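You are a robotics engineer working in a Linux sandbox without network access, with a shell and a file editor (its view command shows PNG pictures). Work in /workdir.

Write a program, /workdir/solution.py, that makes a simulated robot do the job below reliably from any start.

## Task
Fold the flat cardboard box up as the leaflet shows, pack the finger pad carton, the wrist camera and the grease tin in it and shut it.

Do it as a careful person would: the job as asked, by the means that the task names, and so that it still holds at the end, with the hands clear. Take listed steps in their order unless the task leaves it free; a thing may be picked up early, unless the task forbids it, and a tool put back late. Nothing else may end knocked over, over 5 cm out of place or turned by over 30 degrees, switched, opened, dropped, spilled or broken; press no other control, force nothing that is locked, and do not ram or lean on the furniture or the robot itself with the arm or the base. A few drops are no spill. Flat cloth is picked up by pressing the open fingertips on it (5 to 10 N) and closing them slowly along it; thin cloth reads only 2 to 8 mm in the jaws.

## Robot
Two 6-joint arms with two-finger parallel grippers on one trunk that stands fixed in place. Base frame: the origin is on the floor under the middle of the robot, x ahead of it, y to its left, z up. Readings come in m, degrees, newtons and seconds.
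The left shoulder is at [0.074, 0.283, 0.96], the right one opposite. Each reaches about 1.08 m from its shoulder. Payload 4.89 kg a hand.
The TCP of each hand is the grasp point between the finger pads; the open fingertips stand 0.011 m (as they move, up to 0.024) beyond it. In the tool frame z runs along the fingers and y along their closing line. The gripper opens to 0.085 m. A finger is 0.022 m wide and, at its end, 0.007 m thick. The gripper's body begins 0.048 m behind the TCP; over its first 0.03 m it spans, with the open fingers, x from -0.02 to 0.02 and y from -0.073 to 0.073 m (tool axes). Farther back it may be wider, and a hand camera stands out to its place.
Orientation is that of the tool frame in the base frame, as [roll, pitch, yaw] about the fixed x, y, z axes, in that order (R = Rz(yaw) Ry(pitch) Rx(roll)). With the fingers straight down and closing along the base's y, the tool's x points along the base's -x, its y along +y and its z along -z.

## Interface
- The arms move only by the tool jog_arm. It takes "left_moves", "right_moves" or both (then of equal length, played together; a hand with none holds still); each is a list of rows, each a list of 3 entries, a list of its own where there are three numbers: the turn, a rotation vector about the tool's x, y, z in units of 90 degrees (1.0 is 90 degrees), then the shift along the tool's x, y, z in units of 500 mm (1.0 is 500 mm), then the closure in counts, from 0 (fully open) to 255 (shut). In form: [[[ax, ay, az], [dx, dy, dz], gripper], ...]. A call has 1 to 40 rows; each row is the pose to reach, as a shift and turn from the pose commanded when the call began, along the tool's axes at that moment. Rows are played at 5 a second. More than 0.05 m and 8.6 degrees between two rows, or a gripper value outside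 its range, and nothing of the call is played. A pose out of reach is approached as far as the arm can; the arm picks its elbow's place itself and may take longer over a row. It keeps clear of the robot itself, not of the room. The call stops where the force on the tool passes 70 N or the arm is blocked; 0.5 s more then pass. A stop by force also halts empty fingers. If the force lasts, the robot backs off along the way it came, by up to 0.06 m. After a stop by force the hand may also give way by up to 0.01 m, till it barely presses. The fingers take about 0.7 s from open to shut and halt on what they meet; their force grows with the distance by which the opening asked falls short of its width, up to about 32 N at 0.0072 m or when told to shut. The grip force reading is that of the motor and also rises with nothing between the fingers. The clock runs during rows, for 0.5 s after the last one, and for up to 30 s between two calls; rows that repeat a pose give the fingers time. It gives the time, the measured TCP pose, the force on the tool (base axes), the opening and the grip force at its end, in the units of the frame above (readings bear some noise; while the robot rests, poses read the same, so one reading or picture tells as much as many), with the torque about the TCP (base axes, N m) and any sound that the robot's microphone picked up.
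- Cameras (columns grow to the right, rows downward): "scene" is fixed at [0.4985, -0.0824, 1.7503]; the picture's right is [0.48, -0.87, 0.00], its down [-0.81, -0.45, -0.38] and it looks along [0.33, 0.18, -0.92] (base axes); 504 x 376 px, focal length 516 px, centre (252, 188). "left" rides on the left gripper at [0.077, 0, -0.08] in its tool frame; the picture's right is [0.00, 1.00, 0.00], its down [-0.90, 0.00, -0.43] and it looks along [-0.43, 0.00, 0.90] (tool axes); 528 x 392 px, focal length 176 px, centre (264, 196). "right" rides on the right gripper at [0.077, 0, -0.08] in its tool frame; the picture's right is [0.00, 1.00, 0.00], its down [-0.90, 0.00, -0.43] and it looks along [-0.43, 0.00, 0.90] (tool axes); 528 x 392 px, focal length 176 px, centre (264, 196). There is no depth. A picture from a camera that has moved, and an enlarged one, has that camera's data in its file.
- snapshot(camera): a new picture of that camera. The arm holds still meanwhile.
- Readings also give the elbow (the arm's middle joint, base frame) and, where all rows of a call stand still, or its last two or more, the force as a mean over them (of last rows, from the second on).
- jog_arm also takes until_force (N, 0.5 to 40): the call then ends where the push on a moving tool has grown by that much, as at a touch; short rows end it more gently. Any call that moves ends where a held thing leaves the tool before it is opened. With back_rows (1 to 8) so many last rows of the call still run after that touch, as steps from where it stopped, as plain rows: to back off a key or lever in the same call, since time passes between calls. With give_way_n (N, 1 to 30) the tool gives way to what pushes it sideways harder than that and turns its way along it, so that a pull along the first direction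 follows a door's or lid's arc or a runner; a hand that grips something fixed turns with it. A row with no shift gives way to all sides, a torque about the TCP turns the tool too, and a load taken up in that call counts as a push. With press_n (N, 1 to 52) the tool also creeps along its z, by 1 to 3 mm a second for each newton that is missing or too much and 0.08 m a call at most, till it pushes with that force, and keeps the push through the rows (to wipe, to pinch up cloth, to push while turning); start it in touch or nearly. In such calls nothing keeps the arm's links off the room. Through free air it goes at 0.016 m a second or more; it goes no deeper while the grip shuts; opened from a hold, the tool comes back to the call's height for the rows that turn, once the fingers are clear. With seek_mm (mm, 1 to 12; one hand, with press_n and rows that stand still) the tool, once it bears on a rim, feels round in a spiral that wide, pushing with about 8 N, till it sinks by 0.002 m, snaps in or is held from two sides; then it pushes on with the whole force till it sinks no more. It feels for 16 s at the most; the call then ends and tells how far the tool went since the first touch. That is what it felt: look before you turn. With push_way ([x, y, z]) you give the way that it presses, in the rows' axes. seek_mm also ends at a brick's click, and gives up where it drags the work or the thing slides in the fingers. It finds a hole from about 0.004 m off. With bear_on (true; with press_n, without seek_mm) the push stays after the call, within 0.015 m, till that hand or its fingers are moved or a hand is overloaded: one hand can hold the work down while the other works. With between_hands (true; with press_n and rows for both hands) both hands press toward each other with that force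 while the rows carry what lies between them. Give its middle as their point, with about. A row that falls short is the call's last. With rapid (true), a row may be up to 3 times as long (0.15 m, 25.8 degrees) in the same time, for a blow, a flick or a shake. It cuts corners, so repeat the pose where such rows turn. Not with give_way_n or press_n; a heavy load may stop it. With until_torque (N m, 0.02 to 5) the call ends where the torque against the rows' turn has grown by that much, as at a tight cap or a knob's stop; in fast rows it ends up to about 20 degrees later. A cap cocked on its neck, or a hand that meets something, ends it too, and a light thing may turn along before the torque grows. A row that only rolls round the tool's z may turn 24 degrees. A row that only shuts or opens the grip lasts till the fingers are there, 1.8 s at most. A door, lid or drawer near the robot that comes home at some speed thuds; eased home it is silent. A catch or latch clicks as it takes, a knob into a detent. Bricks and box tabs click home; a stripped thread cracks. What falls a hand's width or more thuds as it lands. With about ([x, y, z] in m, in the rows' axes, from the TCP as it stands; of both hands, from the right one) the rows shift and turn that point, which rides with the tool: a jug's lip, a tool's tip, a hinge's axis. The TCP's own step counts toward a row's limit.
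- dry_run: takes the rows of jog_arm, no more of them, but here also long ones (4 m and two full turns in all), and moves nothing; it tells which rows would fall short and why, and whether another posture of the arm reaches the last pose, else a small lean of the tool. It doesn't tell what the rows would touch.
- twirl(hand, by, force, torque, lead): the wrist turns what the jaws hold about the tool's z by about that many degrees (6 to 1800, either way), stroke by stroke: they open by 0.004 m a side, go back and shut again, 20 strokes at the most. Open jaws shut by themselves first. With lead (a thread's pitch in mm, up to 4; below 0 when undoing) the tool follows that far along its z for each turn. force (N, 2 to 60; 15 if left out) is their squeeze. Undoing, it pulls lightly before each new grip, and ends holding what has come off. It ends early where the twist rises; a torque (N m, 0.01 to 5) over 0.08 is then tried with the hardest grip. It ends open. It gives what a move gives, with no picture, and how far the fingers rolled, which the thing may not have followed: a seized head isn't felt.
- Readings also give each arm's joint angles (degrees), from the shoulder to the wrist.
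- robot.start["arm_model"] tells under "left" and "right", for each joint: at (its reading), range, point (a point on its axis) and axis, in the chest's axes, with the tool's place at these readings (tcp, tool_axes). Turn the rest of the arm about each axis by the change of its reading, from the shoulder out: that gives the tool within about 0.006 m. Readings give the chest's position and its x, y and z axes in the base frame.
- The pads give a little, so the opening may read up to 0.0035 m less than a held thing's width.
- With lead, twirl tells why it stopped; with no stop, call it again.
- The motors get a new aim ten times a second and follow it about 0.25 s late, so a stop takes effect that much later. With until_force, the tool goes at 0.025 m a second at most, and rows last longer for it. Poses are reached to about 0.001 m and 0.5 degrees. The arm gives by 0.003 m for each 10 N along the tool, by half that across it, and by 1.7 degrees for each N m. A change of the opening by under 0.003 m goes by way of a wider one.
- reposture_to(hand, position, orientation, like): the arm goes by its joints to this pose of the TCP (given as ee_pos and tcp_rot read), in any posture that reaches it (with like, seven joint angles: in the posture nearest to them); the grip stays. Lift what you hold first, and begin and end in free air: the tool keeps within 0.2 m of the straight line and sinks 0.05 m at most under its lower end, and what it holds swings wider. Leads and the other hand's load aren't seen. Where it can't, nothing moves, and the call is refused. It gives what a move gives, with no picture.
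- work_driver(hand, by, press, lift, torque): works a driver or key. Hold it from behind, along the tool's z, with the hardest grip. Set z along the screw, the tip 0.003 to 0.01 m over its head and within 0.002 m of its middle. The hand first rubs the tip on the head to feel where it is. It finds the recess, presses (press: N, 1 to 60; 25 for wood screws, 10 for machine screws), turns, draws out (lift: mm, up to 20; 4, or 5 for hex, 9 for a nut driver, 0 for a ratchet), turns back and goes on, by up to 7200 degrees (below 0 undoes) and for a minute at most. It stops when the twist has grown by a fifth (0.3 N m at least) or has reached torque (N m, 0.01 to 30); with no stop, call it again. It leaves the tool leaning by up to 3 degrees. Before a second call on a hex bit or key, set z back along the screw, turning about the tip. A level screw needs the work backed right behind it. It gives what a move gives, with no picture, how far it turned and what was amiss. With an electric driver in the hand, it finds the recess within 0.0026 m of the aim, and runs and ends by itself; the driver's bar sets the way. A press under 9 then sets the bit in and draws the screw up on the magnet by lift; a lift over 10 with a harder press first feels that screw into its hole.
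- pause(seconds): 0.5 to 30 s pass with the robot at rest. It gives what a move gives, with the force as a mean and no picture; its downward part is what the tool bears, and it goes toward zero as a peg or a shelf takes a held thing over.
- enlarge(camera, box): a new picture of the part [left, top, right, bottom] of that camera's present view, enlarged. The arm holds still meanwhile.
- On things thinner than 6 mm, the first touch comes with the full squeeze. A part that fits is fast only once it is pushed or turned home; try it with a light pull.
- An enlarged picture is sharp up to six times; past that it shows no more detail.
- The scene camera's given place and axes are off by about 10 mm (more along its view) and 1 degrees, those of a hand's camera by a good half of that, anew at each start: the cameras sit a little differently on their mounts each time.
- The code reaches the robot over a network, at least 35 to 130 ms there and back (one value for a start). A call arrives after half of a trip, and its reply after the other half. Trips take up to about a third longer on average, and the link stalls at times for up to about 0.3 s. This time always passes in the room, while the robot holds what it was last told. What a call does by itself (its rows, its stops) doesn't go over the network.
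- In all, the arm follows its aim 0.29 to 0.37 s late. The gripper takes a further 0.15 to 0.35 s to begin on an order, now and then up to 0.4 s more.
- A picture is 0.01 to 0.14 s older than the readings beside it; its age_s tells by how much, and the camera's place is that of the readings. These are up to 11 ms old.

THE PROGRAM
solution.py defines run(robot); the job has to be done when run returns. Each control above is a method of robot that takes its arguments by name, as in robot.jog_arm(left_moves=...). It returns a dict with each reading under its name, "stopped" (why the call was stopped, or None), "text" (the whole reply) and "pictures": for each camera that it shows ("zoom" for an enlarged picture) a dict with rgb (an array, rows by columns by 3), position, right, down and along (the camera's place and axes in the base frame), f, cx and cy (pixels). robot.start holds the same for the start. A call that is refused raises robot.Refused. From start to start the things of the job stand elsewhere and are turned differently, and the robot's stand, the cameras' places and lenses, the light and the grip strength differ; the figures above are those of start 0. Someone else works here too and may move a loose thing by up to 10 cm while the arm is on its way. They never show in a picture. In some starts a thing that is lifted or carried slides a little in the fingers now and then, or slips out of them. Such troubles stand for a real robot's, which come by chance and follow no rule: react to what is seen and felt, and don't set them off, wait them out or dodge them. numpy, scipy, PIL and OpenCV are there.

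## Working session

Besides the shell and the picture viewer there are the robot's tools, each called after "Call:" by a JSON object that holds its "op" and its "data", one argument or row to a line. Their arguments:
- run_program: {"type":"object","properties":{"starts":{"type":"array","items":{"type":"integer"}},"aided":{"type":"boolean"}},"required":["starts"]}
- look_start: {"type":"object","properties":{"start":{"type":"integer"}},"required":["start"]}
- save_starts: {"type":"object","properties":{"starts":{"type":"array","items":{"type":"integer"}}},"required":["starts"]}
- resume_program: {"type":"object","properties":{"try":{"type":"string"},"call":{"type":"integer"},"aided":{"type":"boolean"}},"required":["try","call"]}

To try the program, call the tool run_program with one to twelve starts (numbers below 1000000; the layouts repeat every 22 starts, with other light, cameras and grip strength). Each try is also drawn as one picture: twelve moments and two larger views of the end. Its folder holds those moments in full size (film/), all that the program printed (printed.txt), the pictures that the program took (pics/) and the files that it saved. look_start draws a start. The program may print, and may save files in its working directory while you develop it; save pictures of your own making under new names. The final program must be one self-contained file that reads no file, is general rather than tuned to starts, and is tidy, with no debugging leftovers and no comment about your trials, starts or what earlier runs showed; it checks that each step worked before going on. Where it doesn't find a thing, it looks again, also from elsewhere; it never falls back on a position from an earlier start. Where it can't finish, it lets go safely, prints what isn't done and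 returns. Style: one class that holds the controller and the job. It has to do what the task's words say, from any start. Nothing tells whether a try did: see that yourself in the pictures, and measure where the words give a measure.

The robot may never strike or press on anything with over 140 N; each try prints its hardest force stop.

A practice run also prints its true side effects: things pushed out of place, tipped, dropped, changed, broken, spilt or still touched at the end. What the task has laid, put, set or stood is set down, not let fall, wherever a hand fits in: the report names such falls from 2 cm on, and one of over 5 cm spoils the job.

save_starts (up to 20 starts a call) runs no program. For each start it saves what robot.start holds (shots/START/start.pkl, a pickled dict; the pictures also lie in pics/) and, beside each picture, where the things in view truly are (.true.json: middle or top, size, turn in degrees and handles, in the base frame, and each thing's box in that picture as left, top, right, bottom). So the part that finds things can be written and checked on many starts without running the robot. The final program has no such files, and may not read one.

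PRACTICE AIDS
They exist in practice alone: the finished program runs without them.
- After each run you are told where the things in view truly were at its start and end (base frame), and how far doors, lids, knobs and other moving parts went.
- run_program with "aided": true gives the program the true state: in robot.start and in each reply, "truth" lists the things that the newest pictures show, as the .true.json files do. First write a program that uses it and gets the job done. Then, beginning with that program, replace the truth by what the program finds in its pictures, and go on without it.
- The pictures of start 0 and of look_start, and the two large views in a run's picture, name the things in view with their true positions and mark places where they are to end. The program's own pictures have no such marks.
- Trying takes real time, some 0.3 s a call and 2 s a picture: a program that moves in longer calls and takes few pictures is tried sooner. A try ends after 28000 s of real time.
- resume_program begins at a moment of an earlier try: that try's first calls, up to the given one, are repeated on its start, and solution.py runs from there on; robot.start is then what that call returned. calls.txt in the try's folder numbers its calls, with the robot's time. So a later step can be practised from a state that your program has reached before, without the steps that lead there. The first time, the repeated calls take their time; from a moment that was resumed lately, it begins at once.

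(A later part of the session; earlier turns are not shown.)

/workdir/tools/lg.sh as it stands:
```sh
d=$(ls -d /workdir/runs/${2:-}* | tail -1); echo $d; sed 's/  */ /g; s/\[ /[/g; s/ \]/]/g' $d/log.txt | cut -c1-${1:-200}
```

```bash
cd /workdir && cat src/20_vision.py
```

```text
    # ------------------------------------------------------------ seeing

    def photograph(self, camera):
        """A new view: the picture's colours, the camera's pose, and which pixels the arms leave clear."""
        picture = self.robot.snapshot(camera=camera)['pictures'][camera]
        rgb = cv2.GaussianBlur(np.float32(picture['rgb']), (0, 0), 0.8)
        red, green, blue = np.moveaxis(np.log(rgb + 4), -1, 0)
        view = {'camera': camera, 'rgb': rgb, 'f': picture['f'], 'centre': np.array([picture['cx'], picture['cy']]) - 0.5,
                'given': pose(picture['position'], np.column_stack([picture[k] for k in ('right', 'down', 'along')])),
                'hues': np.stack([(red - blue) / 2, green - (red + blue) / 2, green])}
        self.mount(view, self.mounts[camera])
        height, width = green.shape
        pixels = np.stack(np.meshgrid(np.arange(1.5, width, 4), np.arange(1.5, height, 4)), -1)
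        rays = unit(np.dstack([(pixels - view['centre']) / view['f'], np.ones(pixels.shape[:2])])) @ view['eye'][:3, :3].T
        clear = np.ones(pixels.shape[:2], bool)
        for hand in HANDS:
            centres, radii = self.body(hand)
            offsets = centres - view['eye'][:3, 3]
            distances = np.linalg.norm(offsets, axis=1)
            cones = np.arcsin(np.minimum(1.15 * radii / distances, 1)) + 0.015
            clear &= (rays @ unit(offsets).T < np.cos(cones))[..., distances > 0.06].all(-1)
        view['clear'] = cv2.resize(np.float32(clear), (width, height), interpolation=cv2.INTER_NEAREST)
        if self.place is not None:
            self.sort_colours(view)
        return view

    @staticmethod
    def mount(view, error):
        """Corrects the given pose of a view's camera by the error of its mount (shift, turn)."""
        view['eye'] = view['given'] @ pose(error[:3], Rotation.from_rotvec(error[3:]).as_matrix())

    def sort_colours(self, view):
        """Tells the colours of a view apart by how they differ from the table's in the same picture."""
        spots = GRID[::2, ::2].reshape(-1, 3)
        if self.table is None:
            spots = spots[np.linalg.norm(spots - carry(lying(self.place), [0.07 * Y]), axis=1) < 0.3]
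        else:
            spots = spots[inset(self.table, spots) > 0.01]
        pixels = project(view, spots)
        hues = np.array([sample(hue, pixels) for hue in view['hues']])
        bare = (sample(view['clear'], pixels) > 0.99) & (hues[0] < 0.18) & (hues[1] > 0.11)
        bare &= hues[1] >= np.percentile(hues[1, bare], 30) if bare.any() else False
        usual = np.median(hues[:, bare], axis=1) if bare.sum() > 20 else np.array([0.03, 0.17, 4.4])
        warm, green, light = view['hues'] - np.float32(usual)[:, None, None]
        view['table warmth'] = usual[0]
        view['card'] = ramp(warm, 0.12, 0.22) * ramp(warm, 0.75, 0.6)
        view['table'] = (ramp(green, -0.08, -0.05) * ramp(warm, 0.1, 0.07) * ramp(warm + green, -0.13, -0.08)
                         * ramp(light, -0.9, -0.7))
        view['paper'] = ramp(green, -0.06, -0.09) * ramp(light, -0.1, 0.1)
        view['orange'] = ramp(warm, 0.35, 0.55) * ramp(green, 0.35, 0.25)
        view['blue'] = ramp(warm, -0.1, -0.25) * ramp(light, -1.0, -0.7)
        view['black'] = ramp(light, -0.3, -0.7) * ramp(abs(warm), 0.25, 0.15) * ramp(green, -0.02, -0.07)

    def search_box(self, views, middle, span):
        """The rough place of the box: card where its panels are and none just round them."""
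        inside = panel_points(self.bends, 0.04)
        outline = panel_points(self.bends, 0.008)
        around = lattice(np.arange(-0.18, 0.19, 0.02), np.arange(-0.24, 0.4, 0.02), [0])
        distances = np.linalg.norm(around[:, None, :2] - outline[:, :2], axis=-1).min(1)
        around = around[(distances > 0.008) & (distances < 0.03)]
        clues = []
        for view in views:
            card = view['card'] if 'card' in view else ramp(view['hues'][0], 0.2, 0.27)
            evidence = cv2.GaussianBlur((2 * card - 1) * view['clear'], (0, 0), 1.5)
            clues += [(view, evidence, inside), (view, -evidence, around)]
        return best_place(clues, middle, span, (0.04, 0.04, 12))[0]

    @staticmethod
    def find_edges(view, place, bends, reach):
        """Looks for the box's outline up to `reach` pixels from where it is expected.

        Gives, for each find, the panel's number, the point on the flat panel, the outline's normal in the
        picture and how far along that the edge lies; then the number of points that were in sight."""
        mask, frames, found, in_sight = silhouette(view, place, bends, 2), panel_frames(bends), [], 0
        tint = view['rgb'][..., 0] - np.float32(np.exp(2 * view['table warmth'])) * view['rgb'][..., 2]
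        steps = np.arange(-reach - 4, reach + 4.1, 0.5)
        for number, (name, (*_, corners)) in enumerate(PANELS.items()):
            frame = lying(place) @ frames[name]
            points, ways = rim(corners, 0.006)
            middle, along, above = (project(view, carry(frame, points + shift)) for shift in (0, ways * 1e-3, Z * 1e-3))
            across = unit(along - middle + 1e-9)[:, ::-1] * (1, -1)
            for normals in (across, -across):
                outer = points + Z * CARD / 2 * np.sign(((above - middle) * normals).sum(1))[:, None]
                pixels = project(view, carry(frame, outer))
                line = pixels[:, None] + normals[:, None] * np.array([-3, -1.5, 1.5, 3, 5])[:, None]
                covered = sample(mask, 2 * line) > 0.5
                keep = covered[:, :2].all(1) & ~covered[:, 2:].any(1) & (sample(view['clear'], line) > 0.99).all(1)
                in_sight += keep.sum()
                for point, pixel, normal in zip(outer[keep], pixels[keep], normals[keep]):
                    line = pixel + steps[:, None] * normal
                    drop = np.convolve(sample(view['card'], line), [-0.2] * 5 + [0] * 7 + [0.2] * 5, 'valid')
                    at = np.argmax(drop - 0.02 * abs(steps[8:-8]))
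                    profile = sample(tint, line[at + 1:at + 16] if drop[at] > 0.7 else line[:0])
                    if len(profile) and profile[:3].mean() > profile[-3:].mean() + 5:
                        share = np.clip((profile[3:-3] - profile[-3:].mean()) / (profile[:3].mean() - profile[-3:].mean()), 0, 1)
                        found.append([number, *point, *normal, pixel @ normal + steps[at + 8] + (share.sum() - 4.5) / 2])
        return np.reshape(found, (-1, 7)), in_sight

    def fit_box(self, views, place, reaches=(8, 3), calibrate=False):
        """Fits the box's place and its loose creases to its outline in the views.

        With `calibrate` the errors of the cameras' mounts are fitted too. Gives the place, the creases and the
        share of the outline in sight that was found where the fit puts it."""
        loose = [name for name in self.bends if not self.is_locked(name)]
        cameras = list(self.mounts) if calibrate else []
        start = np.concatenate([place, [self.bends[name] for name in loose]] + [self.mounts[c] for c in cameras])
        spread = np.array([0.02, 0.02, 5] + [12] * len(loose) + ([0.01] * 3 + [0.02] * 3) * len(cameras))

        def unpack(change):
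            values = start + change * spread
            mounts = dict(zip(cameras, values[3 + len(loose):].reshape(-1, 6)))
            for view in views if calibrate else []:
                self.mount(view, mounts[view['camera']])
            return values[:3], {**self.bends, **dict(zip(loose, values[3:]))}, mounts

        def misses(change, edges):
            place, bends, _ = unpack(change)
            frames = panel_frames(bends)
            frames = lying(place) @ np.array([frames[name] for name in PANELS])
            return np.concatenate([
                (project(view, carry(frames[found[:, 0].astype(int)], found[:, None, 1:4])[:, 0]) * found[:, 4:6]).sum(1)
                - found[:, 6] for view, (found, _) in zip(views, edges)])

        change = np.zeros(len(start))
        for reach in reaches:
            place, bends, _ = unpack(change)
            edges = [self.find_edges(view, place, bends, reach) for view in views]
            change = least_squares(lambda c: np.append(misses(c, edges), c), change, loss='soft_l1',
                                   f_scale=reach / 8, max_nfev=12).x
        share = (abs(misses(change, edges)) < 1.2).sum() / max(sum(count for _, count in edges), 30)
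        place, bends, mounts = unpack(change)
        self.mounts.update(mounts)
        return place, bends, share

    def is_locked(self, name):
        """The rolled front wall holds itself and the sides square."""
        return self.bends.get('inner wall') == 90 and name not in SHUT

    def map_table(self, views):
        """Finds the table's corner by the lid, from the green inside its two edges and none outside."""
        along = np.linspace(0.02, 1, 25)
        inside, outside = (np.r_[lattice(0.9 * along, offsets, [0]), lattice(offsets, 0.45 * along[::2], [0])]
                           for offsets in ([0.01, 0.03, 0.07], [-0.01, -0.03, -0.07]))
        clues = []
        for view in views:
            green = (2 * np.maximum(view['table'], 0.6 * view['card']) - 1) * view['clear']
            clues += [(view, green, inside), (view, -green, outside)]
        middle = np.append(carry(lying(self.place), [(-0.15, 0.4, 0)])[0, :2], self.place[2] - 90)
        place, score = best_place(clues, middle, (0.4, 0.4, 60), (0.03, 0.03, 6))
        if score < 0.25 * len(views):
            raise RuntimeError("the table's edges are not to be seen")
        self.table = carry(lying(place), [(0, 0, 0), (1.4, 0, 0), (1.4, 0.65, 0), (0, 0.65, 0)])

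    def map_easel(self, views):
        """Finds the leaflet's leaning board beyond the far side of the blank, and notes the easel's heights."""
        half, back, height = EASEL
        board = np.array([X, (0, back, height)])
        inside = lattice(np.linspace(-half + 0.008, half - 0.008, 13), [0.03, 0.15, 0.35, 0.6]) @ board
        around = np.r_[lattice(np.linspace(-half, half, 13), [-0.01, -0.025], [0]),
                       lattice([-half - 0.012, half + 0.012], np.linspace(0.02, 0.3, 7)) @ board]
        clues = []
        for view in views:
            ground = (view['table'] - view['paper']) * view['clear']
            clues += [(view, -ground, inside), (view, ground + 0.5 * view['card'] * view['clear'], around)]
        middle = np.append(carry(lying(self.place), [(0.25, 0, 0)])[0, :2], self.place[2] - 90)
        place, score = best_place(clues, middle, (0.3, 0.3, 60), (0.025, 0.025, 10))
        x, y, _ = np.moveaxis(carry(np.linalg.inv(lying(place)), GRID), -1, 0)
        heights = height * np.clip(np.minimum(y / back, (EASEL_DEPTH - y) / (EASEL_DEPTH - back)) + 0.04, 0, 1)
        self.easel = np.where((abs(x) < half + 0.005) & (score > 0.15 * len(views)), heights, 0)

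    def map_clutter(self, views):
        """Carves the things on the table out of the views: a spot is free if any view sees the table through it."""
        box = panel_points(self.bends, 0.008)
        under = np.zeros(GRID.shape[:2], np.uint8)
        under[self.cells(carry(lying(self.place), box[box[:, 2] < 0.07]))] = 1
        standing = (inset(self.table, GRID) > 0.004) & (cv2.dilate(under, np.ones((3, 3))) == 0)
        heights = np.zeros(GRID.shape[:2])
        known = [view['clear'] * (1 - silhouette(view, self.place, self.bends)) for view in views]
        for level in np.arange(LEVEL / 2, 0.1, LEVEL):
            pixels = [project(view, GRID[standing] + Z * level) for view in views]
            free = np.any([sample(k * v['table'], p) > 0.5 for v, k, p in zip(views, known, pixels)], axis=0)
            seen = np.any([sample(k, p) > 0.99 for k, p in zip(known, pixels)], axis=0)
            standing[standing] = ~free & (seen | (self.clutter[standing] > level))
            standing = cv2.morphologyEx(np.uint8(standing), cv2.MORPH_OPEN, np.ones((3, 3))) > 0
            heights[standing] = level + LEVEL / 2
        self.clutter = heights

    @staticmethod
    def cells(points):
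        index = np.rint((points[..., :2] - GRID[0, 0, :2]) / CELL).astype(int)
        return np.clip(index[..., 0], 0, GRID.shape[0] - 1), np.clip(index[..., 1], 0, GRID.shape[1] - 1)

    def search_thing(self, views, name, middle, span):
        """The place of a thing to pack, and how well it matches there: near 1 where it is seen well.

        The views are merged into a plan of what hides the ground both at the table's height and at the thing's."""
        (length, width, height), colour = THINGS[name]
        half = int((span + 0.06) / 0.002)
        plan = {'eye': pose(np.append(middle, TABLE + 1), np.diag([1, -1, -1])), 'f': 1 / 0.002, 'centre': half}
        offsets = np.arange(-half, half + 1) * 0.002
        spots = np.stack(np.meshgrid(middle[0] + offsets, middle[1] - offsets, [TABLE]), -1)[:, :, 0]
        sums = np.zeros((3,) + spots.shape[:2])
        for view in views:
            bare = np.maximum(view['table'], cv2.morphologyEx(view['card'], cv2.MORPH_OPEN, np.ones((9, 9))))
            levels = project(view, np.array([spots + 0.003 * Z, spots + height * Z]))
            weight = sample(view['clear'], levels).min(0) * (view['f'] / np.linalg.norm(spots - view['eye'][:3, 3], axis=-1)) ** 2
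            sums += weight * np.array([np.ones_like(weight), 0.5 - sample(bare, levels).max(0), sample(view[colour], levels[1])])
        body, tint = sums[1:] * (inset(self.table, spots) > -0.01) / np.maximum(sums[0], 1e4)
        tint = np.minimum(2.5 * cv2.GaussianBlur(tint, (0, 0), 4), 1)

        def ring(margin):
            if length == width:
                return np.array([swing(X, Y, angle) * (width / 2 + margin) for angle in range(0, 360, 20)])
            return rim(np.array([(-1, -1, 0), (1, -1, 0), (1, 1, 0), (-1, 1, 0)]) * (length / 2 + margin, width / 2 + margin, 0), 0.01)[0]

        clues = [(plan, tint, np.zeros((1, 3))), (plan, body, np.r_[ring(0), ring(-0.003), ring(-0.01)]),
                 (plan, -body, np.r_[ring(0.003), ring(0.006), ring(0.011)])]
        place, _ = best_place(clues, np.append(middle, 0), (span, span, 90 if length > width else 0), (0.012, 0.012, 30))
        checks = (tint, np.zeros((1, 3))), (2 * body, ring(-0.005)), (-2 * body, ring(0.01))
        return place, min(sample(image, project(plan, carry(lying(place), points))).mean() for image, points in checks)

    def track_things(self, views, middle=None, span=0.13):
        """Notes anew where the things to pack lie, as far as the views show them."""
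        for name, known in self.things.items():
            if known is not None or middle is not None:
                place, quality = self.search_thing(views, name, middle if known is None else known[:2], span)
                if quality > 0.45:
                    self.things[name] = place

    def map_room(self, without=None):
        """The distance to the nearest obstacle from each cell and level; one thing may be left out."""
        heights, spots = self.clutter.copy(), []
        for name, place in self.things.items():
            if place is not None:
                beyond = (abs(carry(np.linalg.inv(lying(place)), GRID)) - np.array(THINGS[name][0]) / 2)[..., :2].max(-1)
                heights[beyond < 0.01] = 0
                spots += [] if name == without else [beyond < 0]
        heights = np.maximum.reduce([heights, self.easel] + [0.02 * spot for spot in spots])
        levels = np.arange(0, 0.42, LEVEL, dtype=np.float32)
        self.room = np.ones((len(levels),) + heights.shape, np.float32)
        for level in levels[levels < heights.max()]:
            flat = cv2.distanceTransform(np.uint8(heights <= level), cv2.DIST_L2, 5) * np.float32(CELL)
            above = np.maximum(levels - level - LEVEL, 0)[:, None, None]
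            np.minimum(self.room, flat ** 2 + above ** 2, out=self.room)
        self.room = np.sqrt(self.room)

    def room_at(self, points):
        level = np.clip(np.rint((points[..., 2] - TABLE) / LEVEL).astype(int), 0, len(self.room) - 1)
        return self.room[(level, *self.cells(points))]

    def measure_crease(self, views, name):
        """The angle of a crease that best explains the card in the views; the expected one if they don't tell."""
        evidence = [(2 * view['card'] - 1) * view['clear'] for view in views]
        angles = np.arange(-40, 125, 8)
        scores = [sum((silhouette(view, self.place, {**self.bends, name: angle}) * card).sum()
                      for view, card in zip(views, evidence)) - 0.6 * abs(angle - self.bends[name]) for angle in angles]
        return float(angles[np.argmax(scores)])

    def viewpoint(self, hand, target, distance, leans, wish):
        """Takes a hand's camera to look at `target`, turned as nearly as `wish` (a score of rotations) has it."""
        ways = [swing(X, Y, angle) for angle in range(0, 360, 20)]
        rotations = np.array([tool(side, lean, way) for lean in leans for way in ways[:18 if lean else 1] for side in ways])
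        poses = np.array([pose(target - rotation @ (0.077, 0, distance - 0.08), rotation) for rotation in rotations])
        margins = self.free_margin(hand, poses, 0.0)
        for index in np.argsort(-wish(rotations) - 60 * np.minimum(margins, 0.03))[:40:4]:
            if margins[index] > 0.01 and (route := self.route(hand, self.aim[hand], poses[index])):
                self.move(hand, [(frame, 0.0) for frame in route + route[-1:]])
                return True
        return False

    def stand_back(self, hand, aside=20):
        """Takes a hand back toward its own side, to where it sees the whole box."""
        frame = lying(self.place)
        target = carry(frame, [0.03 * Y])[0]
        home = unit((ARM_BASE[hand] - target) * (1, 1, 0))
        home = turn(Z, -aside if hand == 'left' else aside) @ home

        def wish(rotations):
            return -2 * rotations[:, :, 2] @ home + 0.3 * rotations[:, :, 0] @ home

        return self.viewpoint(hand, target, 0.5, (30, 42), wish) or self.viewpoint(hand, target, 0.56, (0, 15, 30), wish)

    def find_blank(self):
        """Finds the flat blank; if it doesn't show, the hands rise and spread to look from elsewhere."""
        for spread in (0, 0.1, 0.1, -0.35):
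            for hand in HANDS:
                goal = pose(spread * np.sign(ARM_BASE[hand][1]) * Y) @ self.aim[hand]
                goal[2, 3] = max(goal[2, 3], TABLE + (0.32 if spread else 0))
                if spread:
                    self.move(hand, [(pose(Z * (goal - self.aim[hand])[2, 3]) @ self.aim[hand], WIDE), (goal, WIDE)])
            self.place, views = None, [self.photograph(camera) for camera in self.mounts]
            self.place = self.search_box(views, (0.65, 0, 0), (0.4, 0.6, 180))
            for view in views:
                self.sort_colours(view)
            self.place, _, share = self.fit_box(views, self.place, (14, 8, 4, 3), calibrate=True)
            if share > 0.7:
                return views
            self.mounts = {camera: np.zeros(6) for camera in self.mounts}
        raise RuntimeError('the flat box is not to be found')

    def map_all(self, views):
        self.map_table(views)
        for view in views:
            self.sort_colours(view)
        self.map_easel(views)
        self.map_clutter(views)
        self.things = dict.fromkeys(THINGS)
        self.track_things(views, carry(lying(self.place), [-0.35 * Y])[0, :2], 0.4)
        self.map_room()

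    def survey(self):
        """Maps the work place, and calibrates the cameras on the flat blank by seeing it from several sides."""
        self.map_all(self.find_blank())
        for _ in range(3):
            self.look()
            frame, views = lying(self.place), list(self.views)
            for hand in HANDS:
                for y, distance, side in ((0.07, 0.36, -X), (0.07, 0.25, Y), (0.07, 0.33, X), (-0.12, 0.3, -Y)):
                    way = frame[:3, :3] @ side
                    if self.viewpoint(hand, carry(frame, [y * Y])[0], distance, (0, 15, 30),
                                      lambda rotations: rotations[:, :, 0] @ way - 2 * rotations[:, 2, 2]):
                        views.append(self.photograph(hand))
                self.stand_back(hand)
            mounts = dict(self.mounts)
            self.mounts = {camera: np.zeros(6) for camera in mounts}
            place, _, share = self.fit_box(views, self.place, (12, 6, 3, 3), calibrate=True)
            if share > 0.9:
                self.place = place
                self.map_all(views)
                return
            self.mounts = mounts
        raise RuntimeError('the cameras do not agree on where the box is')

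    def look(self):
        """Stands both hands back and measures the box, the creases that were worked and all around it.

        If the box is not where it was, it is searched for, at last from other places."""
        expected, last_place = dict(self.bends), self.place
        for span, aside in ((0, 20), (0.16, 20), (0.16, 45), (0.3, 0)):
            for hand in self.astray:
                self.lift_clear(hand)
            for hand in self.astray * 2:
                if hand in self.astray and self.stand_back(hand, aside):
                    self.astray.remove(hand)
            self.views = views = [self.photograph(camera) for camera in self.mounts]
            if span:
                self.place = self.search_box(views, self.place, (span, span, 300 * span))
            self.place = self.fit_box(views, self.place, (8,))[0]
            for name in self.worked + self.worked[:-1]:
                self.bends[name] = self.measure_crease(views, name)
            place, bends, share = self.fit_box(views, self.place, (6, 3))
            if share > 0.65:
                self.place, self.bends, self.worked = place, bends, []
                self.map_clutter(views)
                self.track_things(views)
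                self.map_room()
                return
            self.place, self.bends = self.place if span else last_place, dict(expected)
            self.worked = [name for name in self.bends if not self.is_locked(name)] if span else self.worked
            self.astray = list(HANDS) if span else self.astray
        raise RuntimeError('the box does not look as it should')

    def look_closely(self):
        """Measures the box once more with both hands at it."""
        place, _, share = self.fit_box([self.photograph(hand) for hand in HANDS], self.place, (10, 4, 3))
        if share < 0.5 or np.abs((place - self.place) / (0.012, 0.012, 4)).max() > 1:
            raise RuntimeError('the box has moved')
        self.place = place
```

```bash
cd /workdir && sed -n 1,240p src/40_job.py
```

```text
    # ------------------------------------------------------------ folding

    @staticmethod
    def holds(point, away, *states):
        """Poses for holding the box down at a point, leaning `away`, clear of the card in all its `states`."""
        points = np.concatenate([panel_points(bends) for bends in states])
        leans = [(lean, turn(Z, angle) @ away) for lean in (15, 28) for angle in (0, 45, -45, 90, -90)]
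        return clear_of(points, [tip(np.append(point, CARD), tool(turn(Z, angle) @ way, lean, way))
                                 for angle in (0, 90, -90) for lean, way in leans])

    def is_bent(self, name, least):
        return self.bends.get(name, 0) >= least

    def expect(self, bends):
        """Notes where creases that are being worked should come to rest; the next look measures them."""
        self.bends.update(bends)
        self.worked = list(bends)

    def crease_step(self, name, before, along, hold_at, farthest, rests):
        """Lifts a flat panel by its edge and bends it to `farthest`, from where the card springs back to `rests`."""
        _, hinge, outward, corners = PANELS[name]
        length = ((corners - hinge) @ outward).max()
        holds = self.holds(hold_at, -outward, before, {**before, name: 90}, {**before, name: farthest})
        ways = []
        for side in (outward, -outward):
            edge = Edge(hinge + along, outward, length, tool(side))
            sweep = sweep_path(edge, farthest)
            keys = [at_edge(edge, 0.013), sweep[len(sweep) // 4], sweep[len(sweep) // 2 + 3]]
            ways += [(partial(self.crease, hand, hold, edge, sweep, name, rests),
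                      [phase(hand, keys, hold, backed=(*hold_at, 0))])
                     for hold in holds for hand in HANDS]
        return Step(f'folding the {name}', ways, partial(self.is_bent, name, rests[name] - 20))

    def crease(self, hand, hold, edge, sweep, name, rests):
        self.hold(OTHER[hand], hold, 40)
        if self.is_bent(name, 15):
            self.travel(hand, *self.placed(sweep[:1]))
            self.look_closely()
        else:
            self.lift_edge(hand, edge, name, 56)
        self.expect(rests)
        self.follow(hand, sweep)

    def lift_edge(self, hand, edge, name, angle):
        """Pushes a fingertip against the edge of a flat panel, and carries it up by friction."""
        self.travel(hand, *self.placed([at_edge(edge, 0.008, height=0.035)]))
        self.look_closely()
        self.follow(hand, [at_edge(edge, 0.008, height=0.005)] * 2)
        height, bite = -0.0004, 0.005
        if self.follow(hand, [at_edge(edge, 0.008, height=-0.0015)], 0.002, until_force=3):
            height = self.tcp(hand)[2, 3] - finger_reach(0) - TABLE - 0.0006
            if height > 0.0012:
                raise RuntimeError('the finger came down on the card')
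        self.expect({name: 0.4 * angle})
        self.follow(hand, [at_edge(edge, -bite, height=height)], 0.003)
        lack = 10 - self.force(hand) @ edge.outward
        if lack > 1.5:
            bite += min(lack / 2700, 0.004)
            self.follow(hand, [at_edge(edge, -bite, height=height)], 0.003)
        self.follow(hand, [at_edge(edge, -bite, a, height) for a in np.linspace(0, angle, 30)[1:]])
        caught = self.force(hand) @ edge.outward > 2.5
        self.follow(hand, [at_edge(edge, 0.013, height=(edge.length - bite) * np.sin(np.radians(angle)))], 0.008)
        if not caught:
            raise RuntimeError('the edge slipped off the finger')

    def ear_step(self, side, end, before):
        """Turns an ear in, round the end of its upright side."""
        name, sx, sy = f'{side} {end} ear', SIDES[side], ENDS[end]
        holds = self.holds((0, -sy * 0.05), -sy * Y, before, {**before, name: 150})
        ways = []
        for lean, camera in itertools.product((10, 20), (sy * Y, sx * X, -sx * X, -sy * Y)):
            path = ear_path(sx, sy, tool(camera, lean, sy * Y))
            ways += [(partial(self.fold_ear, hand, hold, path, name), [phase(hand, path[:37:12], hold)])
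                     for hold in holds for hand in HANDS]
        return Step(f'folding the {name}', ways, partial(self.is_bent, name, 62))

    def fold_ear(self, hand, hold, path, name):
        self.hold(OTHER[hand], hold, 25)
        self.travel(hand, *self.placed([shifted(path[0], 0.06 * Z)]))
        self.look_closely()
        if self.follow(hand, path[:1], 0.01, until_force=5):
            raise RuntimeError('the finger came down on the ear')
        self.expect({name: 83})
        self.follow(hand, path[1:], 0.02)

    def square_step(self, side, before):
        """Pushes a side upright again that has leant out while its ears were turned in."""
        name, outward = f'{side} side', SIDES[side] * X
        ways = []
        for way, camera in itertools.product((-Y, Y), (outward, -outward)):
            path = [tip(outward * x + 0.035 * (way + Z), tool(camera, 12, way), lead=-outward) for x in (0.128, 0.091, 0.125)]
            ways += [(partial(self.square, hand, hold, path, name), [phase(hand, path[:2], hold)])
                     for hold in self.holds((-0.02 * outward - 0.01 * way)[:2], -unit(outward + way), before) for hand in HANDS]
        title = f'squaring the {name}'
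        return Step(title, ways, lambda: self.is_bent(name, 79 - 2 * self.tries[title]))

    def square(self, hand, hold, path, name):
        self.hold(OTHER[hand], hold, 30)
        self.travel(hand, *self.placed([shifted(path[0], 0.04 * Z)]))
        self.look_closely()
        self.expect({name: 82})
        self.follow(hand, path, 0.005)

    def front_step(self, before):
        """Raises the front wall, rolls its inner half over the ears and presses its tabs into the floor's slots."""
        holds = self.holds((0, 0.04), Y, before)
        ways = []
        for sx, camera in itertools.product((-1, 1), (-Y, Y)):
            edge = Edge(-0.143 * Y + CARD / 2 * Z, -Y, 0.0535, tool(camera))
            roll = roll_path(sx)
            pinch = tip((sx * 0.05, -0.0833, 0.02), tool(sx * X, 12, sx * X), 0.011)
            lean_to = unit(15 * Y - 12 * sx * X)
            for lean, press_camera in itertools.product((19, 28), (Y, -sx * X)):
                press = tip((-sx * 0.045, -0.081, WALL), tool(press_camera, lean, lean_to))
                ways += [(partial(self.roll_front, hand, hold, edge, roll, pinch, press),
                          [phase(hand, [at_edge(edge, 0.013), roll[0], roll[30], roll[-12], roll[-1]], hold),
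                           phase(OTHER[hand], [press], pinch)])
                         for hold in holds for hand in HANDS]
        return Step('rolling the front wall', ways, partial(self.is_locked, 'front wall'))

    def roll_front(self, hand, hold, edge, roll, pinch, press):
        other = OTHER[hand]
        self.hold(other, hold, 35)
        if not (self.is_bent('front wall', 15) or self.is_bent('inner wall', 20)):
            self.lift_edge(hand, edge, 'inner wall', 75)
        self.travel(hand, *self.placed(roll[:1]))
        self.look_closely()
        self.expect({'front wall': 49, 'inner wall': 64, 'wall top': 5})
        self.follow(hand, roll[1:-5], 0.015)
        for waypoint in roll[-5:]:
            self.follow(hand, [waypoint] * 3)
        self.follow(hand, [(roll[-1][0], 0.03), (pinch[0], 0.03)])
        self.grip(hand, 0.0095)
        self.move(other, [(pose(0.075 * Z) @ self.aim[other], 0.0)], 0.02)
        self.travel(other, *self.placed([shifted(press, 0.018 * Z)]))
        self.heard = ''
        self.follow(other, [shifted(press, -0.006 * Z)], 0.002, until_force=5)
        for force in (20, 30, 38, 46):
            if self.heard.count('click') < 2:
                self.press(other, force)
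        self.move(other, [(pose(0.03 * Z) @ self.aim[other], 0.0)], 0.01)
        self.grip(hand, 0.03)
        if 'click' not in self.heard:
            raise RuntimeError('the tabs did not click into their slots')
        self.bends.update(TRAY)
        self.worked = []

    def raise_step(self, before):
        """Takes the lid by its flap and swings it up, which creases the back wall."""
        holds = self.holds((0, -0.03), -Y, before)
        ways = []
        for camera in (X, -X):
            path = raise_path(camera)
            ways += [(partial(self.raise_lid, hand, hold, path), [phase(hand, [path[k] for k in (0, 6, 22, 38)], hold)])
                     for hold in holds for hand in HANDS]
        return Step('raising the lid', ways, partial(self.is_bent, 'back wall', 18))

    def raise_lid(self, hand, hold, path):
        self.hold(OTHER[hand], hold, 30)
        self.travel(hand, *self.placed([shifted(path[0], 0.05 * Z)]))
        self.look_closely()
        self.follow(hand, path[:7] + path[6:7] * 4, 0.015)
        if self.reading[f'{hand}_grip_force'] < 5 or self.reading[f'{hand}_opening'] > 0.012:
            self.grip(hand, 0.05)
            raise RuntimeError('the flap is not between the fingers')
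        self.expect({'back wall': 33, 'lid': 6, 'flap': 50})
        self.follow(hand, path[7:], 0.02)
        self.grip(hand, 0.05)
        self.move(hand, [(self.aim[hand] @ pose(-0.06 * Z), 0.05)], 0.02)

    # ------------------------------------------------------------ packing

    def pack_step(self, name):
        hand = min(HANDS, key=lambda hand: np.linalg.norm(ARM_BASE[hand] - self.whereabouts(name)))
        keys = [[tip(0.03 * way + 0.005 * Z, tool(side), 0.05) for way in (X, -X, Y, -Y)] for side in (-X, Y, -Y, X)]
        ways = [(partial(self.pack, name), [phase(hand, waypoints)]) for waypoints in keys] * TRIES
        return Step(f'packing the {name}', ways, lambda: name in self.packed)

    def whereabouts(self, name):
        """Where a thing lies or, if that isn't known, the part of the table beyond the box's front."""
        place = self.things.get(name)
        return carry(lying(self.place), [-0.35 * Y])[0] if place is None else lying(place)[:3, 3]

    def hunt(self, name):
        """Looks for a thing from above several parts of the table, till it is found."""
        first = self.whereabouts(name)
        along = unit(self.table[1] - self.table[0])
        for target in (first, first - 0.2 * along, first + 0.15 * along, first - 0.4 * along):
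            hand = min(HANDS, key=lambda hand: np.linalg.norm(ARM_BASE[hand] - target))
            if self.viewpoint(hand, target, 0.33, (0, 15, 30), lambda rotations: -rotations[:, 2, 2]):
                place, quality = self.search_thing([self.photograph(hand), self.photograph('scene')], name, target[:2], 0.3)
                self.stand_back(hand)
                if quality > 0.45:
                    self.things[name] = place
                    return
        raise RuntimeError(f'the {name} is not to be found')

    def plan_carry(self, name):
        """How to take a thing to the box or, if the hand must lean far to reach it, first to a nearer spot.

        None if no hand can grip it where it lies."""
        (length, width, _), _ = THINGS[name]
        frame, box = lying(self.things[name]), panel_points(self.bends, 0.008)
        around = carry(np.linalg.inv(frame) @ lying(self.place), box)
        self.map_room(without=name)
        options = []
        for hand, heading, lean in itertools.product(HANDS, range(0, 360, 15 if length == width else 90), range(-48, 41, 8)):
            span, across = (length, width) if heading % 180 else (width, length)
            grasp = grasp_pose(swing(X, Y, heading), lean, span), min(span + 0.024, WIDE)
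            poses = frame @ np.array([grasp[0], grasp[0] @ pose(-0.07 * Z), pose(0.085 * Z) @ grasp[0]])
            margin = self.margin(hand, poses, grasp[1])[0].min()
            if margin > -0.004 and (margin := min(margin, hand_gap(around, grasp, 0), 0.008)) > -0.006:
                options.append((100 * margin - abs(lean) / 100 - 8 * (span - width), hand, grasp, lean, span, across))
        options.sort(key=lambda option: -option[0])
        for direct in (True, False):
            for _, hand, grasp, lean, span, across in [option for option in options if abs(option[3]) <= 24 or not direct][:8]:
                drop = self.plan_drop(hand, lean, span, across, box) if direct else self.plan_fetch(hand, grasp, name)
                if drop and self.route(hand, pose(0.02 * Z) @ frame @ grasp[0], pose(0.08 * Z) @ lying(self.place) @ drop[0],
                                       span, CARRY_HEIGHT):
                    return Carry(hand, *grasp, span, *drop)
        return None

    def plan_drop(self, hand, lean, span, across, box):
        """A free spot of the floor, as far into a corner as the fingers fit: the TCP's pose and the thing's extent."""
        taken = [lattice(*np.linspace(low, high, 7).T, [0.012, 0.022]) for low, high in self.packed.values()]
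        obstacles = np.concatenate([box[box[:, 2] > 0.01]] + taken)
        best, best_score = None, -np.inf
        for side in (X, -X, Y, -Y):
            half = (abs(side) * across + abs(np.cross(side, Z)) * span)[:2] / 2
            for spot in lattice(np.arange(-0.048, 0.049, 0.008), np.arange(-0.044, 0.053, 0.008)):
                low, high = spot - half, spot + half
                if abs(spot).sum() + 0.03 < best_score or (low < FLOOR_ROOM[0]).any() or (high > FLOOR_ROOM[1]).any() or any(
                        np.maximum(low - other[1], other[0] - high).max() < 0.008 for other in self.packed.values()):
                    continue
                drop = pose(np.append(spot, CARD)) @ grasp_pose(side, lean, span)
                room = hand_gap(obstacles, (drop, span + 0.009), 0)
                margin = self.margin(hand, lying(self.place) @ np.array([drop, pose(0.085 * Z) @ drop]), span)[0].min()
                score = abs(spot).sum() + 10 * min(room, 0.001) + min(margin, 0.02)
                if room > -0.004 and margin > 0.004 and score > best_score:
                    best, best_score = (drop, (low, high)), score
```

```bash
cd /workdir && sed -n 240,460p src/40_job.py; cat dev/wrap.py
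```

```text
                    best, best_score = (drop, (low, high)), score
        return best

    def plan_fetch(self, hand, grasp, name):
        """The TCP's pose, in the box's frame, for setting a thing down on the nearest free spot in easy reach."""
        shifts = lattice(np.arange(-0.5, 0.5, 0.02), np.arange(-0.5, 0.5, 0.02), [0, -30, 30])
        frames = lying(self.things[name] + shifts[np.argsort(np.linalg.norm(shifts * (1, 1, 0.001), axis=1))][1:])
        spots, box = frames[:, :3, 3], carry(lying(self.place), panel_points(self.bends, 0.03))
        frames = frames[(np.linalg.norm((spots - ARM_BASE[hand])[:, :2], axis=1) < 0.84) & (inset(self.table, spots) > 0.06)
                        & (self.room_at(spots) > 0.07) & (np.linalg.norm(spots[:, None] - box, axis=-1).min(1) > 0.08)]
        for frame in frames:
            if self.free_margin(hand, np.array([frame @ grasp[0], pose(0.085 * Z) @ frame @ grasp[0]]), grasp[1]).min() > 0.004:
                return np.linalg.inv(lying(self.place)) @ frame @ grasp[0], None
        return None

    def plan_drag(self, name):
        """A hand, its waypoint on a thing's top, and a clear shift that brings the thing nearer and into the open."""
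        length, width, height = THINGS[name][0]
        frame, box = lying(self.things[name]), carry(lying(self.place), panel_points(self.bends, 0.02))
        outline = carry(frame, lattice(np.linspace(-0.5, 0.5, 5) * length, np.linspace(-0.5, 0.5, 4) * width, [0.005]))
        shifts = np.array([swing(X, Y, angle) * far for angle in range(0, 360, 15) for far in (0.04, 0.07, 0.1, 0.14, 0.18)])
        swept = outline + shifts[:, None, None] * np.linspace(0.2, 1, 9)[:, None, None]
        shifts = shifts[(self.room_at(swept).min((1, 2)) > 0.004) & (inset(self.table, swept).min((1, 2)) > 0.01)
                        & (np.linalg.norm(swept[:, -1, :, None] - box, axis=-1).min((1, 2)) > 0.025)]
        goals = frame[:3, 3] + shifts
        reach = np.min([np.linalg.norm(goals - base, axis=1) for base in ARM_BASE.values()], axis=0)
        ways = [swing(X, Y, angle) for angle in range(0, 360, 15)]
        poses = np.array([tip(frame[:3, 3] + height * Z, tool(turn(Z, angle) @ way, lean, way), lead=-way * lean)[0]
                          for lean in range(0, 57, 8) for way in ways for angle in (90, -90, 135, -135, 0)])
        for shift in shifts[np.argsort(np.maximum(reach, 0.9) - np.minimum(self.room_at(goals), 0.09))[:12]]:
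            for hand in HANDS:
                margins = np.min([self.free_margin(hand, pose(offset) @ poses, 0.0)
                                  for offset in (0.06 * Z, 0 * Z, shift / 2, shift)], axis=0)
                if margins.max() > 0:
                    return hand, (poses[np.argmax(np.minimum(margins, 0.008))], 0.0), shift
        raise RuntimeError(f'no hand can get at the {name}')

    def drag(self, name):
        """Draws a thing that cannot be gripped where it lies to a better spot, with the fingertips on its top."""
        hand, waypoint, shift = self.plan_drag(name)
        self.travel(hand, shifted(waypoint, 0.04 * Z))
        place, quality = self.search_thing([self.photograph(hand)], name, self.things[name][:2], 0.05)
        if quality < 0.3 or np.linalg.norm((place - self.things[name])[:2]) > 0.012:
            raise RuntimeError(f'the {name} is not where it was')
        if not self.move(hand, [shifted(waypoint, -0.012 * Z)], 0.003, until_force=2):
            raise RuntimeError(f'the fingers did not find the {name}')
        start = self.aim[hand]
        self.move(hand, [(start, 0.0)] * 4 + [(pose(shift) @ start, 0.0)], 0.008, press_n=5, push_way=(-start[2, :3]).tolist())
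        self.move(hand, [(pose(0.04 * Z) @ self.aim[hand], 0.0)], 0.01)
        self.things[name] = place + shift

    def pack(self, name):
        """Picks a thing up and sets it down where planned or, if that fails on the way, back where it lay."""
        if (plan := self.approach(name)) is None:
            return self.drag(name)
        hand = plan.hand
        frame = lying(self.things[name]) @ pose(Z * CARD * self.is_inside(self.things[name])) @ plan.grasp
        self.move(hand, [(frame @ pose(-0.04 * Z), plan.opening)], 0.01)
        if self.move(hand, [(frame, plan.opening)], 0.005, until_force=6):
            raise RuntimeError(f'the fingers came down on the {name}')
        self.grip(hand, 0.0)
        self.check_held(hand, name, plan.opening)
        self.move(hand, [(pose(0.02 * Z) @ frame, 0.0)], 0.008)
        self.check_held(hand, name, plan.opening)
        self.things[name] = None
        try:
            self.travel(hand, *self.placed([(pose(0.08 * Z) @ plan.drop, 0.0)]), held=plan.span)
            self.check_held(hand, name, plan.opening)
            if plan.extent:
                self.look_closely()
            if self.follow(hand, [(pose(0.012 * Z) @ plan.drop, 0.0)], 0.01, until_force=5):
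                raise RuntimeError(f'the {name} met something on its way down')
        except RuntimeError:
            if self.is_holding(hand):
                self.travel(hand, (pose(0.03 * Z) @ frame, 0.0), held=plan.span)
                self.set_down(hand, name, frame)
            raise
        frame = lying(self.place) @ plan.drop
        self.set_down(hand, name, frame)
        place, quality = self.search_thing([self.photograph(hand)], name, frame[:2, 3], 0.03)
        if quality < 0.25:
            raise RuntimeError(f'the {name} does not show where it was set down')
        if plan.extent and self.is_inside(place):
            self.packed[name] = plan.extent
            del self.things[name]
        else:
            self.things[name] = place

    def approach(self, name):
        """Takes the open hand over a thing, following it if it was moved. Gives the plan for carrying it, if any."""
        if self.things[name] is None:
            self.hunt(name)
        length, width, _ = THINGS[name][0]
        for _ in range(4):
            if (plan := self.plan_carry(name)) is None:
                return None
            hand, planned = plan.hand, self.things[name]
            if OTHER[hand] in self.astray and self.stand_back(OTHER[hand]):
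                self.astray.remove(OTHER[hand])
            self.travel(hand, (lying(planned) @ plan.grasp @ pose(-0.07 * Z), plan.opening))
            place, quality = self.search_thing([self.photograph(hand)], name, planned[:2], 0.13)
            if quality < 0.4:
                self.things[name] = None
                raise RuntimeError(f'the {name} is not where it was')
            place[2] = planned[2] + ((place[2] - planned[2] + 90) % 180 - 90) * (length > width)
            self.things[name] = place
            if np.abs((place - planned) / (0.012, 0.012, 12)).max() < 1:
                return plan
        raise RuntimeError(f'the {name} does not stay where it is')

    def set_down(self, hand, name, frame):
        """Lowers what a hand holds till it bears, near the TCP pose `frame`, lets go and rises."""
        self.move(hand, [(pose(-0.004 * Z) @ frame, 0.0)], 0.002, until_force=3)
        self.check_held(hand, name, 0.03)
        self.grip(hand, self.reading[f'{hand}_opening'] + 0.01)
        self.move(hand, [(pose(0.085 * Z) @ self.aim[hand], self.width[hand])], 0.015)
        self.grip(hand, WIDE)

    def is_inside(self, place):
        return inset(PANELS['floor'][3], carry(np.linalg.inv(lying(self.place)), [lying(place)[:3, 3]]))[0] > 0.015

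    def is_holding(self, hand):
        return self.width[hand] == 0 and self.reading[f'{hand}_opening'] > 0.012

    def check_held(self, hand, name, width):
        if not self.is_holding(hand):
            self.grip(hand, width)
            raise RuntimeError(f'the {name} is not between the fingers')

    # ------------------------------------------------------------ shutting

    def shut_step(self):
        """One hand swings the lid over and backs the box; the other tucks the flap in and presses the lid home."""
        ways = []
        for front_camera, camera, lean in itertools.product((-Y, -X, X), (X, -X), (35, 45)):
            swing_up, bring_over, lower = shut_paths(camera)
            hold = tip((0, -0.083, WALL), tool(front_camera, lean, -Y))
            tuck = partial(tip, rotation=tool(front_camera, 15, -Y), lead=Y)
            ways += [(partial(self.shut, hand, hold, tuck, swing_up, bring_over, lower),
                      [phase(hand, swing_up[::14] + bring_over[13::12], hold)] +
                      [phase(OTHER[hand], [tuck((0, -0.12, 0.04)), tuck((0, -0.055, 0.06))], back) for back in lower[::15]])
                     for hand in HANDS]
        return Step('shutting the lid', ways, self.is_shut)

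    def shut(self, hand, hold, tuck, swing_up, bring_over, lower):
        other = OTHER[hand]
        self.hold(other, hold, 10)
        self.travel(hand, *self.placed([shifted(swing_up[0], 0.02 * Y + 0.1 * Z)]))
        self.look_closely()
        self.expect({'back wall': 55, 'lid': 50, 'flap': 55})
        self.follow(hand, [shifted(swing_up[0], 0.02 * Y)] + swing_up + bring_over, 0.02)
        self.follow(other, [shifted(hold, 0.008 * Z), shifted(hold, 0.02 * Z - 0.06 * Y)])
        self.follow(hand, lower[:1], 0.003)
        self.follow(other, [tuck((0, -0.125, 0.06)), tuck((0, -0.115, 0.035))])
        self.follow(other, [tuck((0, -0.089, 0.035))], 0.004)
        self.follow(other, [tuck((0, -0.125, 0.045)), tuck((0, -0.12, 0.1))])
        self.follow(other, [tuck((0, y, z)) for y, z in ((-0.095, 0.088), (-0.086, 0.076), (-0.072, 0.062))], 0.004)
        self.follow(hand, lower[1:])
        self.follow(other, [tuck((0, y, z)) for y, z in ((-0.09, 0.064), (-0.09, 0.1), (-0.055, 0.1))])
        caught = self.follow(other, [tuck((0, -0.058, WALL + 0.003))], 0.003, until_force=20)
        self.move(hand, [(self.aim[hand] @ pose(-0.05 * Z), WIDE)], 0.01)
        if caught:
            raise RuntimeError('the lid does not go down')
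        self.bends.update(SHUT)
        self.worked = ['lid']

    def is_shut(self):
        return self.is_bent('lid', 174 - self.bends.get('back wall', 0))

    # ------------------------------------------------------------ the job

    def steps(self):
        """The leaflet's steps, each planned for the shape that the box has by then."""
        steps, bends = [], {}
        for side, sx in SIDES.items():
            rests = {f'{side} side': 82, f'{side} front ear': -34, f'{side} back ear': -34}
            steps.append(self.crease_step(f'{side} side', bends, 0 * Y, (-sx * 0.035, 0), 172, rests))
            bends = {**bends, **rests}
        for end, side in itertools.product(ENDS, SIDES):
            steps.append(self.ear_step(side, end, bends))
            bends = {**bends, f'{side} {end} ear': 83}
        steps += [self.square_step(side, bends) for side in SIDES] + [self.front_step(bends)]
        bends = {**bends, **TRAY}
        for side, sx in SIDES.items():
            steps.append(self.crease_step(f'{side} wing', bends, 0.237 * Y, (-sx * 0.03, 0.225), 176, {f'{side} wing': 90}))
            bends = {**bends, f'{side} wing': 90}
        steps.append(self.crease_step('flap', bends, 0 * X, (0, 0.21), 116, {'flap': 59}))
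        steps.append(self.raise_step({**bends, 'flap': 59}))
        return steps + [self.pack_step(name) for name in THINGS] + [self.shut_step()]

    def attempt(self, steps):
        """Tries the first of the steps, and looks what has come of it."""
        name = steps[0].name
        if self.tries[name] == TRIES:
            raise RuntimeError(f'{name} fails again and again')
        self.tries[name] += 1
        try:
            self.make_room(steps)()
        except (RuntimeError, self.robot.Refused) as error:
            print(f'{name}: {error}')
        self.look()

    def run(self):
        undone = [Step('folding, packing and shutting the box', [], None)]
        try:
            self.survey()
            steps = self.steps()
            while undone := [step for step in steps if not step.done()]:
                self.attempt(undone)
            print('The box is folded, packed and shut.')
        except (RuntimeError, self.robot.Refused) as error:
            print(f'Stopped: {error}. Not done: ' + ', '.join(step.name for step in undone))
            for hand in self.astray:
                self.lift_clear(hand)


def run(robot):
    BoxPacker(robot).run()


# ---- development wrapper
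import builtins, pickle, zlib, base64, time as _time, traceback
np.set_printoptions(precision=1, suppress=True, linewidth=200)
_log = open('log.txt', 'w')
def log(*a): builtins.print(*a, file=_log, flush=True)
def print(*a): log('!!', *a); builtins.print(*a)
def short(k): return k.replace('flat cardboard box', '').strip() or 'box'
AB = {'left side':'near side','right side':'far side','left front ear':'near front ear','right front ear':'far front ear','left back ear':'near back ear','right back ear':'far back ear','left lid wing':'near wing','right lid wing':'far wing','lid flap':'flap'}
def ab(n): return ''.join(w[0] for w in n.split()) if ' ' in n else n
def true_place(T):
    P={'left side':(-.0915,0),'right side':(.0915,0),'back wall':(0,.0865),'front wall':(0,-.0865)}
    a=[(0,0)];b=[T['box']['centre'][:2]]
    for k,v in P.items():
        if k in T: a.append(v);b.append(T[k]['pivot'][:2])
    flat=lambda *n:all(k in T and abs(T[k]['now'])<1.5 for k in n)
    if flat('back wall','lid') and 'lid flap' in T: a.append((0,.3025));b.append(T['lid flap']['pivot'][:2])
    a=np.array(a)@[1,1j];b=np.array(b)@[1,1j];r=((b-b.mean())*np.conj(a-a.mean())).sum()
    r=r/abs(r) if len(a)>1 else np.exp(1j*np.radians(T['box']['yaw']));c=b.mean()-r*a.mean()
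    return np.array([c.real,c.imag,np.degrees(np.angle(r))])
class Spy:
    def __init__(s, r): s.r=r;s.start=r.start;s.Refused=r.Refused;s.n=CALL0;s.T={};s.pics=0
    def __getattr__(s, k):
        def f(**a):
            r=getattr(s.r,k)(**a);s.n+=1
            if k=='snapshot':
                s.pics+=1
                for t in r.get('truth',[]): s.T[short(t['name'])]=t
            else:
                s.T={}
                odd=[l[:110] for l in r['text'].split('\n') if l and not l.startswith(('left_','right_','chest','time','stopped','stops so')) and 'allow a turn' not in l]
                if r['stopped'] and 'was asked' not in r['stopped']: odd.append(r['stopped'][11:70])
                if odd: log('   #%d'%s.n,odd)
            return r
        return f
class Dev(BoxPacker):
    shown={}
    def err(s):
        T=s.robot.T
        if 'box' not in T: return ''
        e=s.place-true_place(T);e[2]=(e[2]+180)%360-180
        return np.append(e[:2]@lying(s.place)[:2,:2]*1e3,e[2])
    def truths(s):
        out=[]
        for k,t in s.robot.T.items():
            if 'now' in t and abs(t['now']-s.shown.get(k,0))>1.5:
                s.shown[k]=t['now'];n=AB.get(k,k);out.append('%s=%.0f(%.0f)'%(ab(n),t['now'],s.bends.get(n,0)))
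        return ' '.join(out)
    def fit_box(s,*a,**k):
        r=super().fit_box(*a,**k);s.share=r[2]
        if KEEP and k.get('calibrate'): s.dump('cal',a[0])
        return r
    def dump(s,tag,views):
        pickle.dump(dict(views=[{k:(v[k].astype('u1') if k in('raw','clear') else v[k]) for k in('camera','raw','f','centre','given','clear')} for v in views],T=s.robot.T,place=s.place,bends=dict(s.bends),mounts=s.mounts,table=s.table),open('v%04d_%s.pkl'%(s.robot.n,tag),'wb'))
    def photograph(s,c):
        v=super().photograph(c);v['raw']=v['rgb'].round();return v
    def look(s):
        try: super().look()
        finally:
            log('  look #%d %.2f'%(s.robot.n,s.share),s.err(),s.truths(),'ASTRAY' if s.astray else '')
            if KEEP>1: s.dump('look',s.views)
    def look_closely(s):
        p=s.place
        try: super().look_closely()
        finally: log('  close %.2f'%s.share,s.err(),'moved',(s.place-p)*[1e3,1e3,1])
    def survey(s):
        super().survey();log('survey %.2f'%s.share,s.err(),s.place*[1e3,1e3,1],{k:v is not None for k,v in s.things.items()} if any(v is None for v in s.things.values()) else '')
    def hold(s,h,w,f): super().hold(h,w,f);VERB and log('  hold',h,s.force(h))
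    def follow(s,h,w,step=.01,**o):
        r=super().follow(h,w,step,**o)
        if VERB>1 or VERB and np.linalg.norm(s.force(h))>3:
            M=np.linalg.inv(lying(s.place))@s.tcp(h);log('   f#%d'%s.robot.n,h[0],(M[:3,3]+M[:3,2]*finger_reach(s.width[h]))*1e3,s.force(h),'T' if r else '')
        return r
    def slide(s,h,w,t):
        log('  slide',h,(t[-1]-t[0])*[1e3,1e3,1]);super().slide(h,w,t);s.slid=t[-1]
    def plan_carry(s,n):
        r=super().plan_carry(n)
        if r is None: log('  drag');return r
        t=s.robot.T.get(n)
        log('  carry',r[0],'lean %d span %d'%(np.degrees(np.arccos(-r.grasp[2,2])),r.span*1e3),r.drop[:2,3]*1e3,t and (s.things[n]-[*t['centre'][:2],t['yaw']])*[1e3,1e3,1]);return r
    def rate(s,w,p):
        r=super().rate(w,p);s.rated=r[0][0] if len(p) else 0;return r
    def make_room(s,steps):
        a=super().make_room(steps);log('  way',a.args[0],'%.0f'%(s.rated*1e3));return a
    def attempt(s,steps):
        if steps[0][0]==STOP: raise KeyboardInterrupt
        log('%s #%d t=%.0f'%(steps[0][0],s.robot.n,s.reading['time']))
        st={k:getattr(s,k) for k in('mounts','place','bends','things','packed','table','easel','clutter','width','tries')}
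        open('s%04d.txt'%s.robot.n,'wb').write(base64.b64encode(zlib.compress(pickle.dumps(st))))
        super().attempt(steps)
class Resumed(Dev):
    def survey(s):
        s.st=pickle.loads(zlib.decompress(base64.b64decode(STATE)));s.__dict__.update(s.st);s.map_room();s.astray=[]
def run(robot):
    t=_time.time();b=(Resumed if STATE else Dev)(Spy(robot))
    try: b.run()
    except KeyboardInterrupt: pass
    except Exception: log(traceback.format_exc());raise
    finally: log('end calls %d pics %d time %.0f real %.0f cpu %.0f mem %d'%(b.robot.n,b.robot.pics,b.reading['time'],_time.time()-t,_time.process_time(),__import__('resource').getrusage(0).ru_maxrss/1e3))
```

```bash
cd /workdir && cat tools/lb.sh tools/v.py tools/ed.py; sh tools/lb.sh 032_start13 | cut -c1-200 | head -120
```

```text
# brief log
sh /workdir/tools/lg.sh 130 $1 | grep -v "^ close 0.[789]\|^ close 1\|^ hold\|^ way .* 1[5678]\|^ f#\|held thing left" | sed 's/ t=[0-9]*//; s/ the / /' | tr '\n' '|' | sed 's/| look #[0-9]*/ >/g; s/folding //g'; echo
import sys;sys.path.insert(0,'tools')
from off import *
S=load();np.set_printoptions(precision=1,suppress=True,linewidth=200);ims=[]
for s in map(int,sys.argv[1:]):
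    b=S.BoxPacker(Still(s));T=truth(s);tp=true_place(T);t0=time.time()
    vs=[b.photograph(c) for c in b.mounts]
    b.place=b.search_box(vs,(.65,0,0),(.4,.6,180));e0=(b.place-tp)*[1e3,1e3,1];t1=time.time()
    for v in vs:b.sort_colours(v)
    b.place,_,sh=b.fit_box(vs,b.place,(14,8,4,3),True);t2=time.time()
    b.map_table(vs)
    for v in vs:b.sort_colours(v)
    b.map_easel(vs);b.map_clutter(vs);t3=time.time();out=''
    im=np.zeros(S.GRID.shape,'u1');im[S.inset(b.table,S.GRID)>0]=(0,90,0);im[...,0]=b.clutter*2500;im[...,2]=np.where(b.easel>0,80+b.easel*600,0)
    im[b.cells(S.carry(S.lying(b.place),S.panel_points({},.005)))]=(200,150,80)
    for n in S.THINGS:
        p,q=b.search_thing(vs,n,S.carry(S.lying(b.place),[(0,-.35,0)])[0,:2],.35);t=T[n];e=(p-[*t['centre'][:2],t['yaw']])*[1e3,1e3,1];e[2]=(e[2]+90)%180-90
        out+=' %s %.2f'%(e.round().astype(int),q);cv2.circle(im,tuple(int(k) for k in b.cells(p)[::-1]),2,(255,255,255),-1)
    print(s,(b.place-tp)*[1e3,1e3,1],'%.2f'%sh,out,flush=True)
    im=np.ascontiguousarray(im[270:30:-1,370:90:-1]);cv2.putText(im,str(s),(5,20),0,.7,(255,255,255),2);ims.append(im)
while len(ims)%5: ims.append(ims[0]*0)
cv2.imwrite('/tmp/a.png',np.vstack([np.hstack(ims[i:i+5]) for i in range(0,len(ims),5)])[...,::-1])
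def edit(p,*pairs):
    s=open('/workdir/'+p).read()
    for a,b in pairs:
        assert s.count(a)==1,(p,a,s.count(a));s=s.replace(a,b)
    open('/workdir/'+p,'w').write(s)
/workdir/runs/032_start13 > 0.78 [4. 0.8 0.5] |survey 0.98 [503.3 -334. 12.5] {'finger pad carton': True, 'wrist camera': True, 'grease tin': False}|near side #26| slide left [-40. 140. 8.] > 0.99 [0.
```

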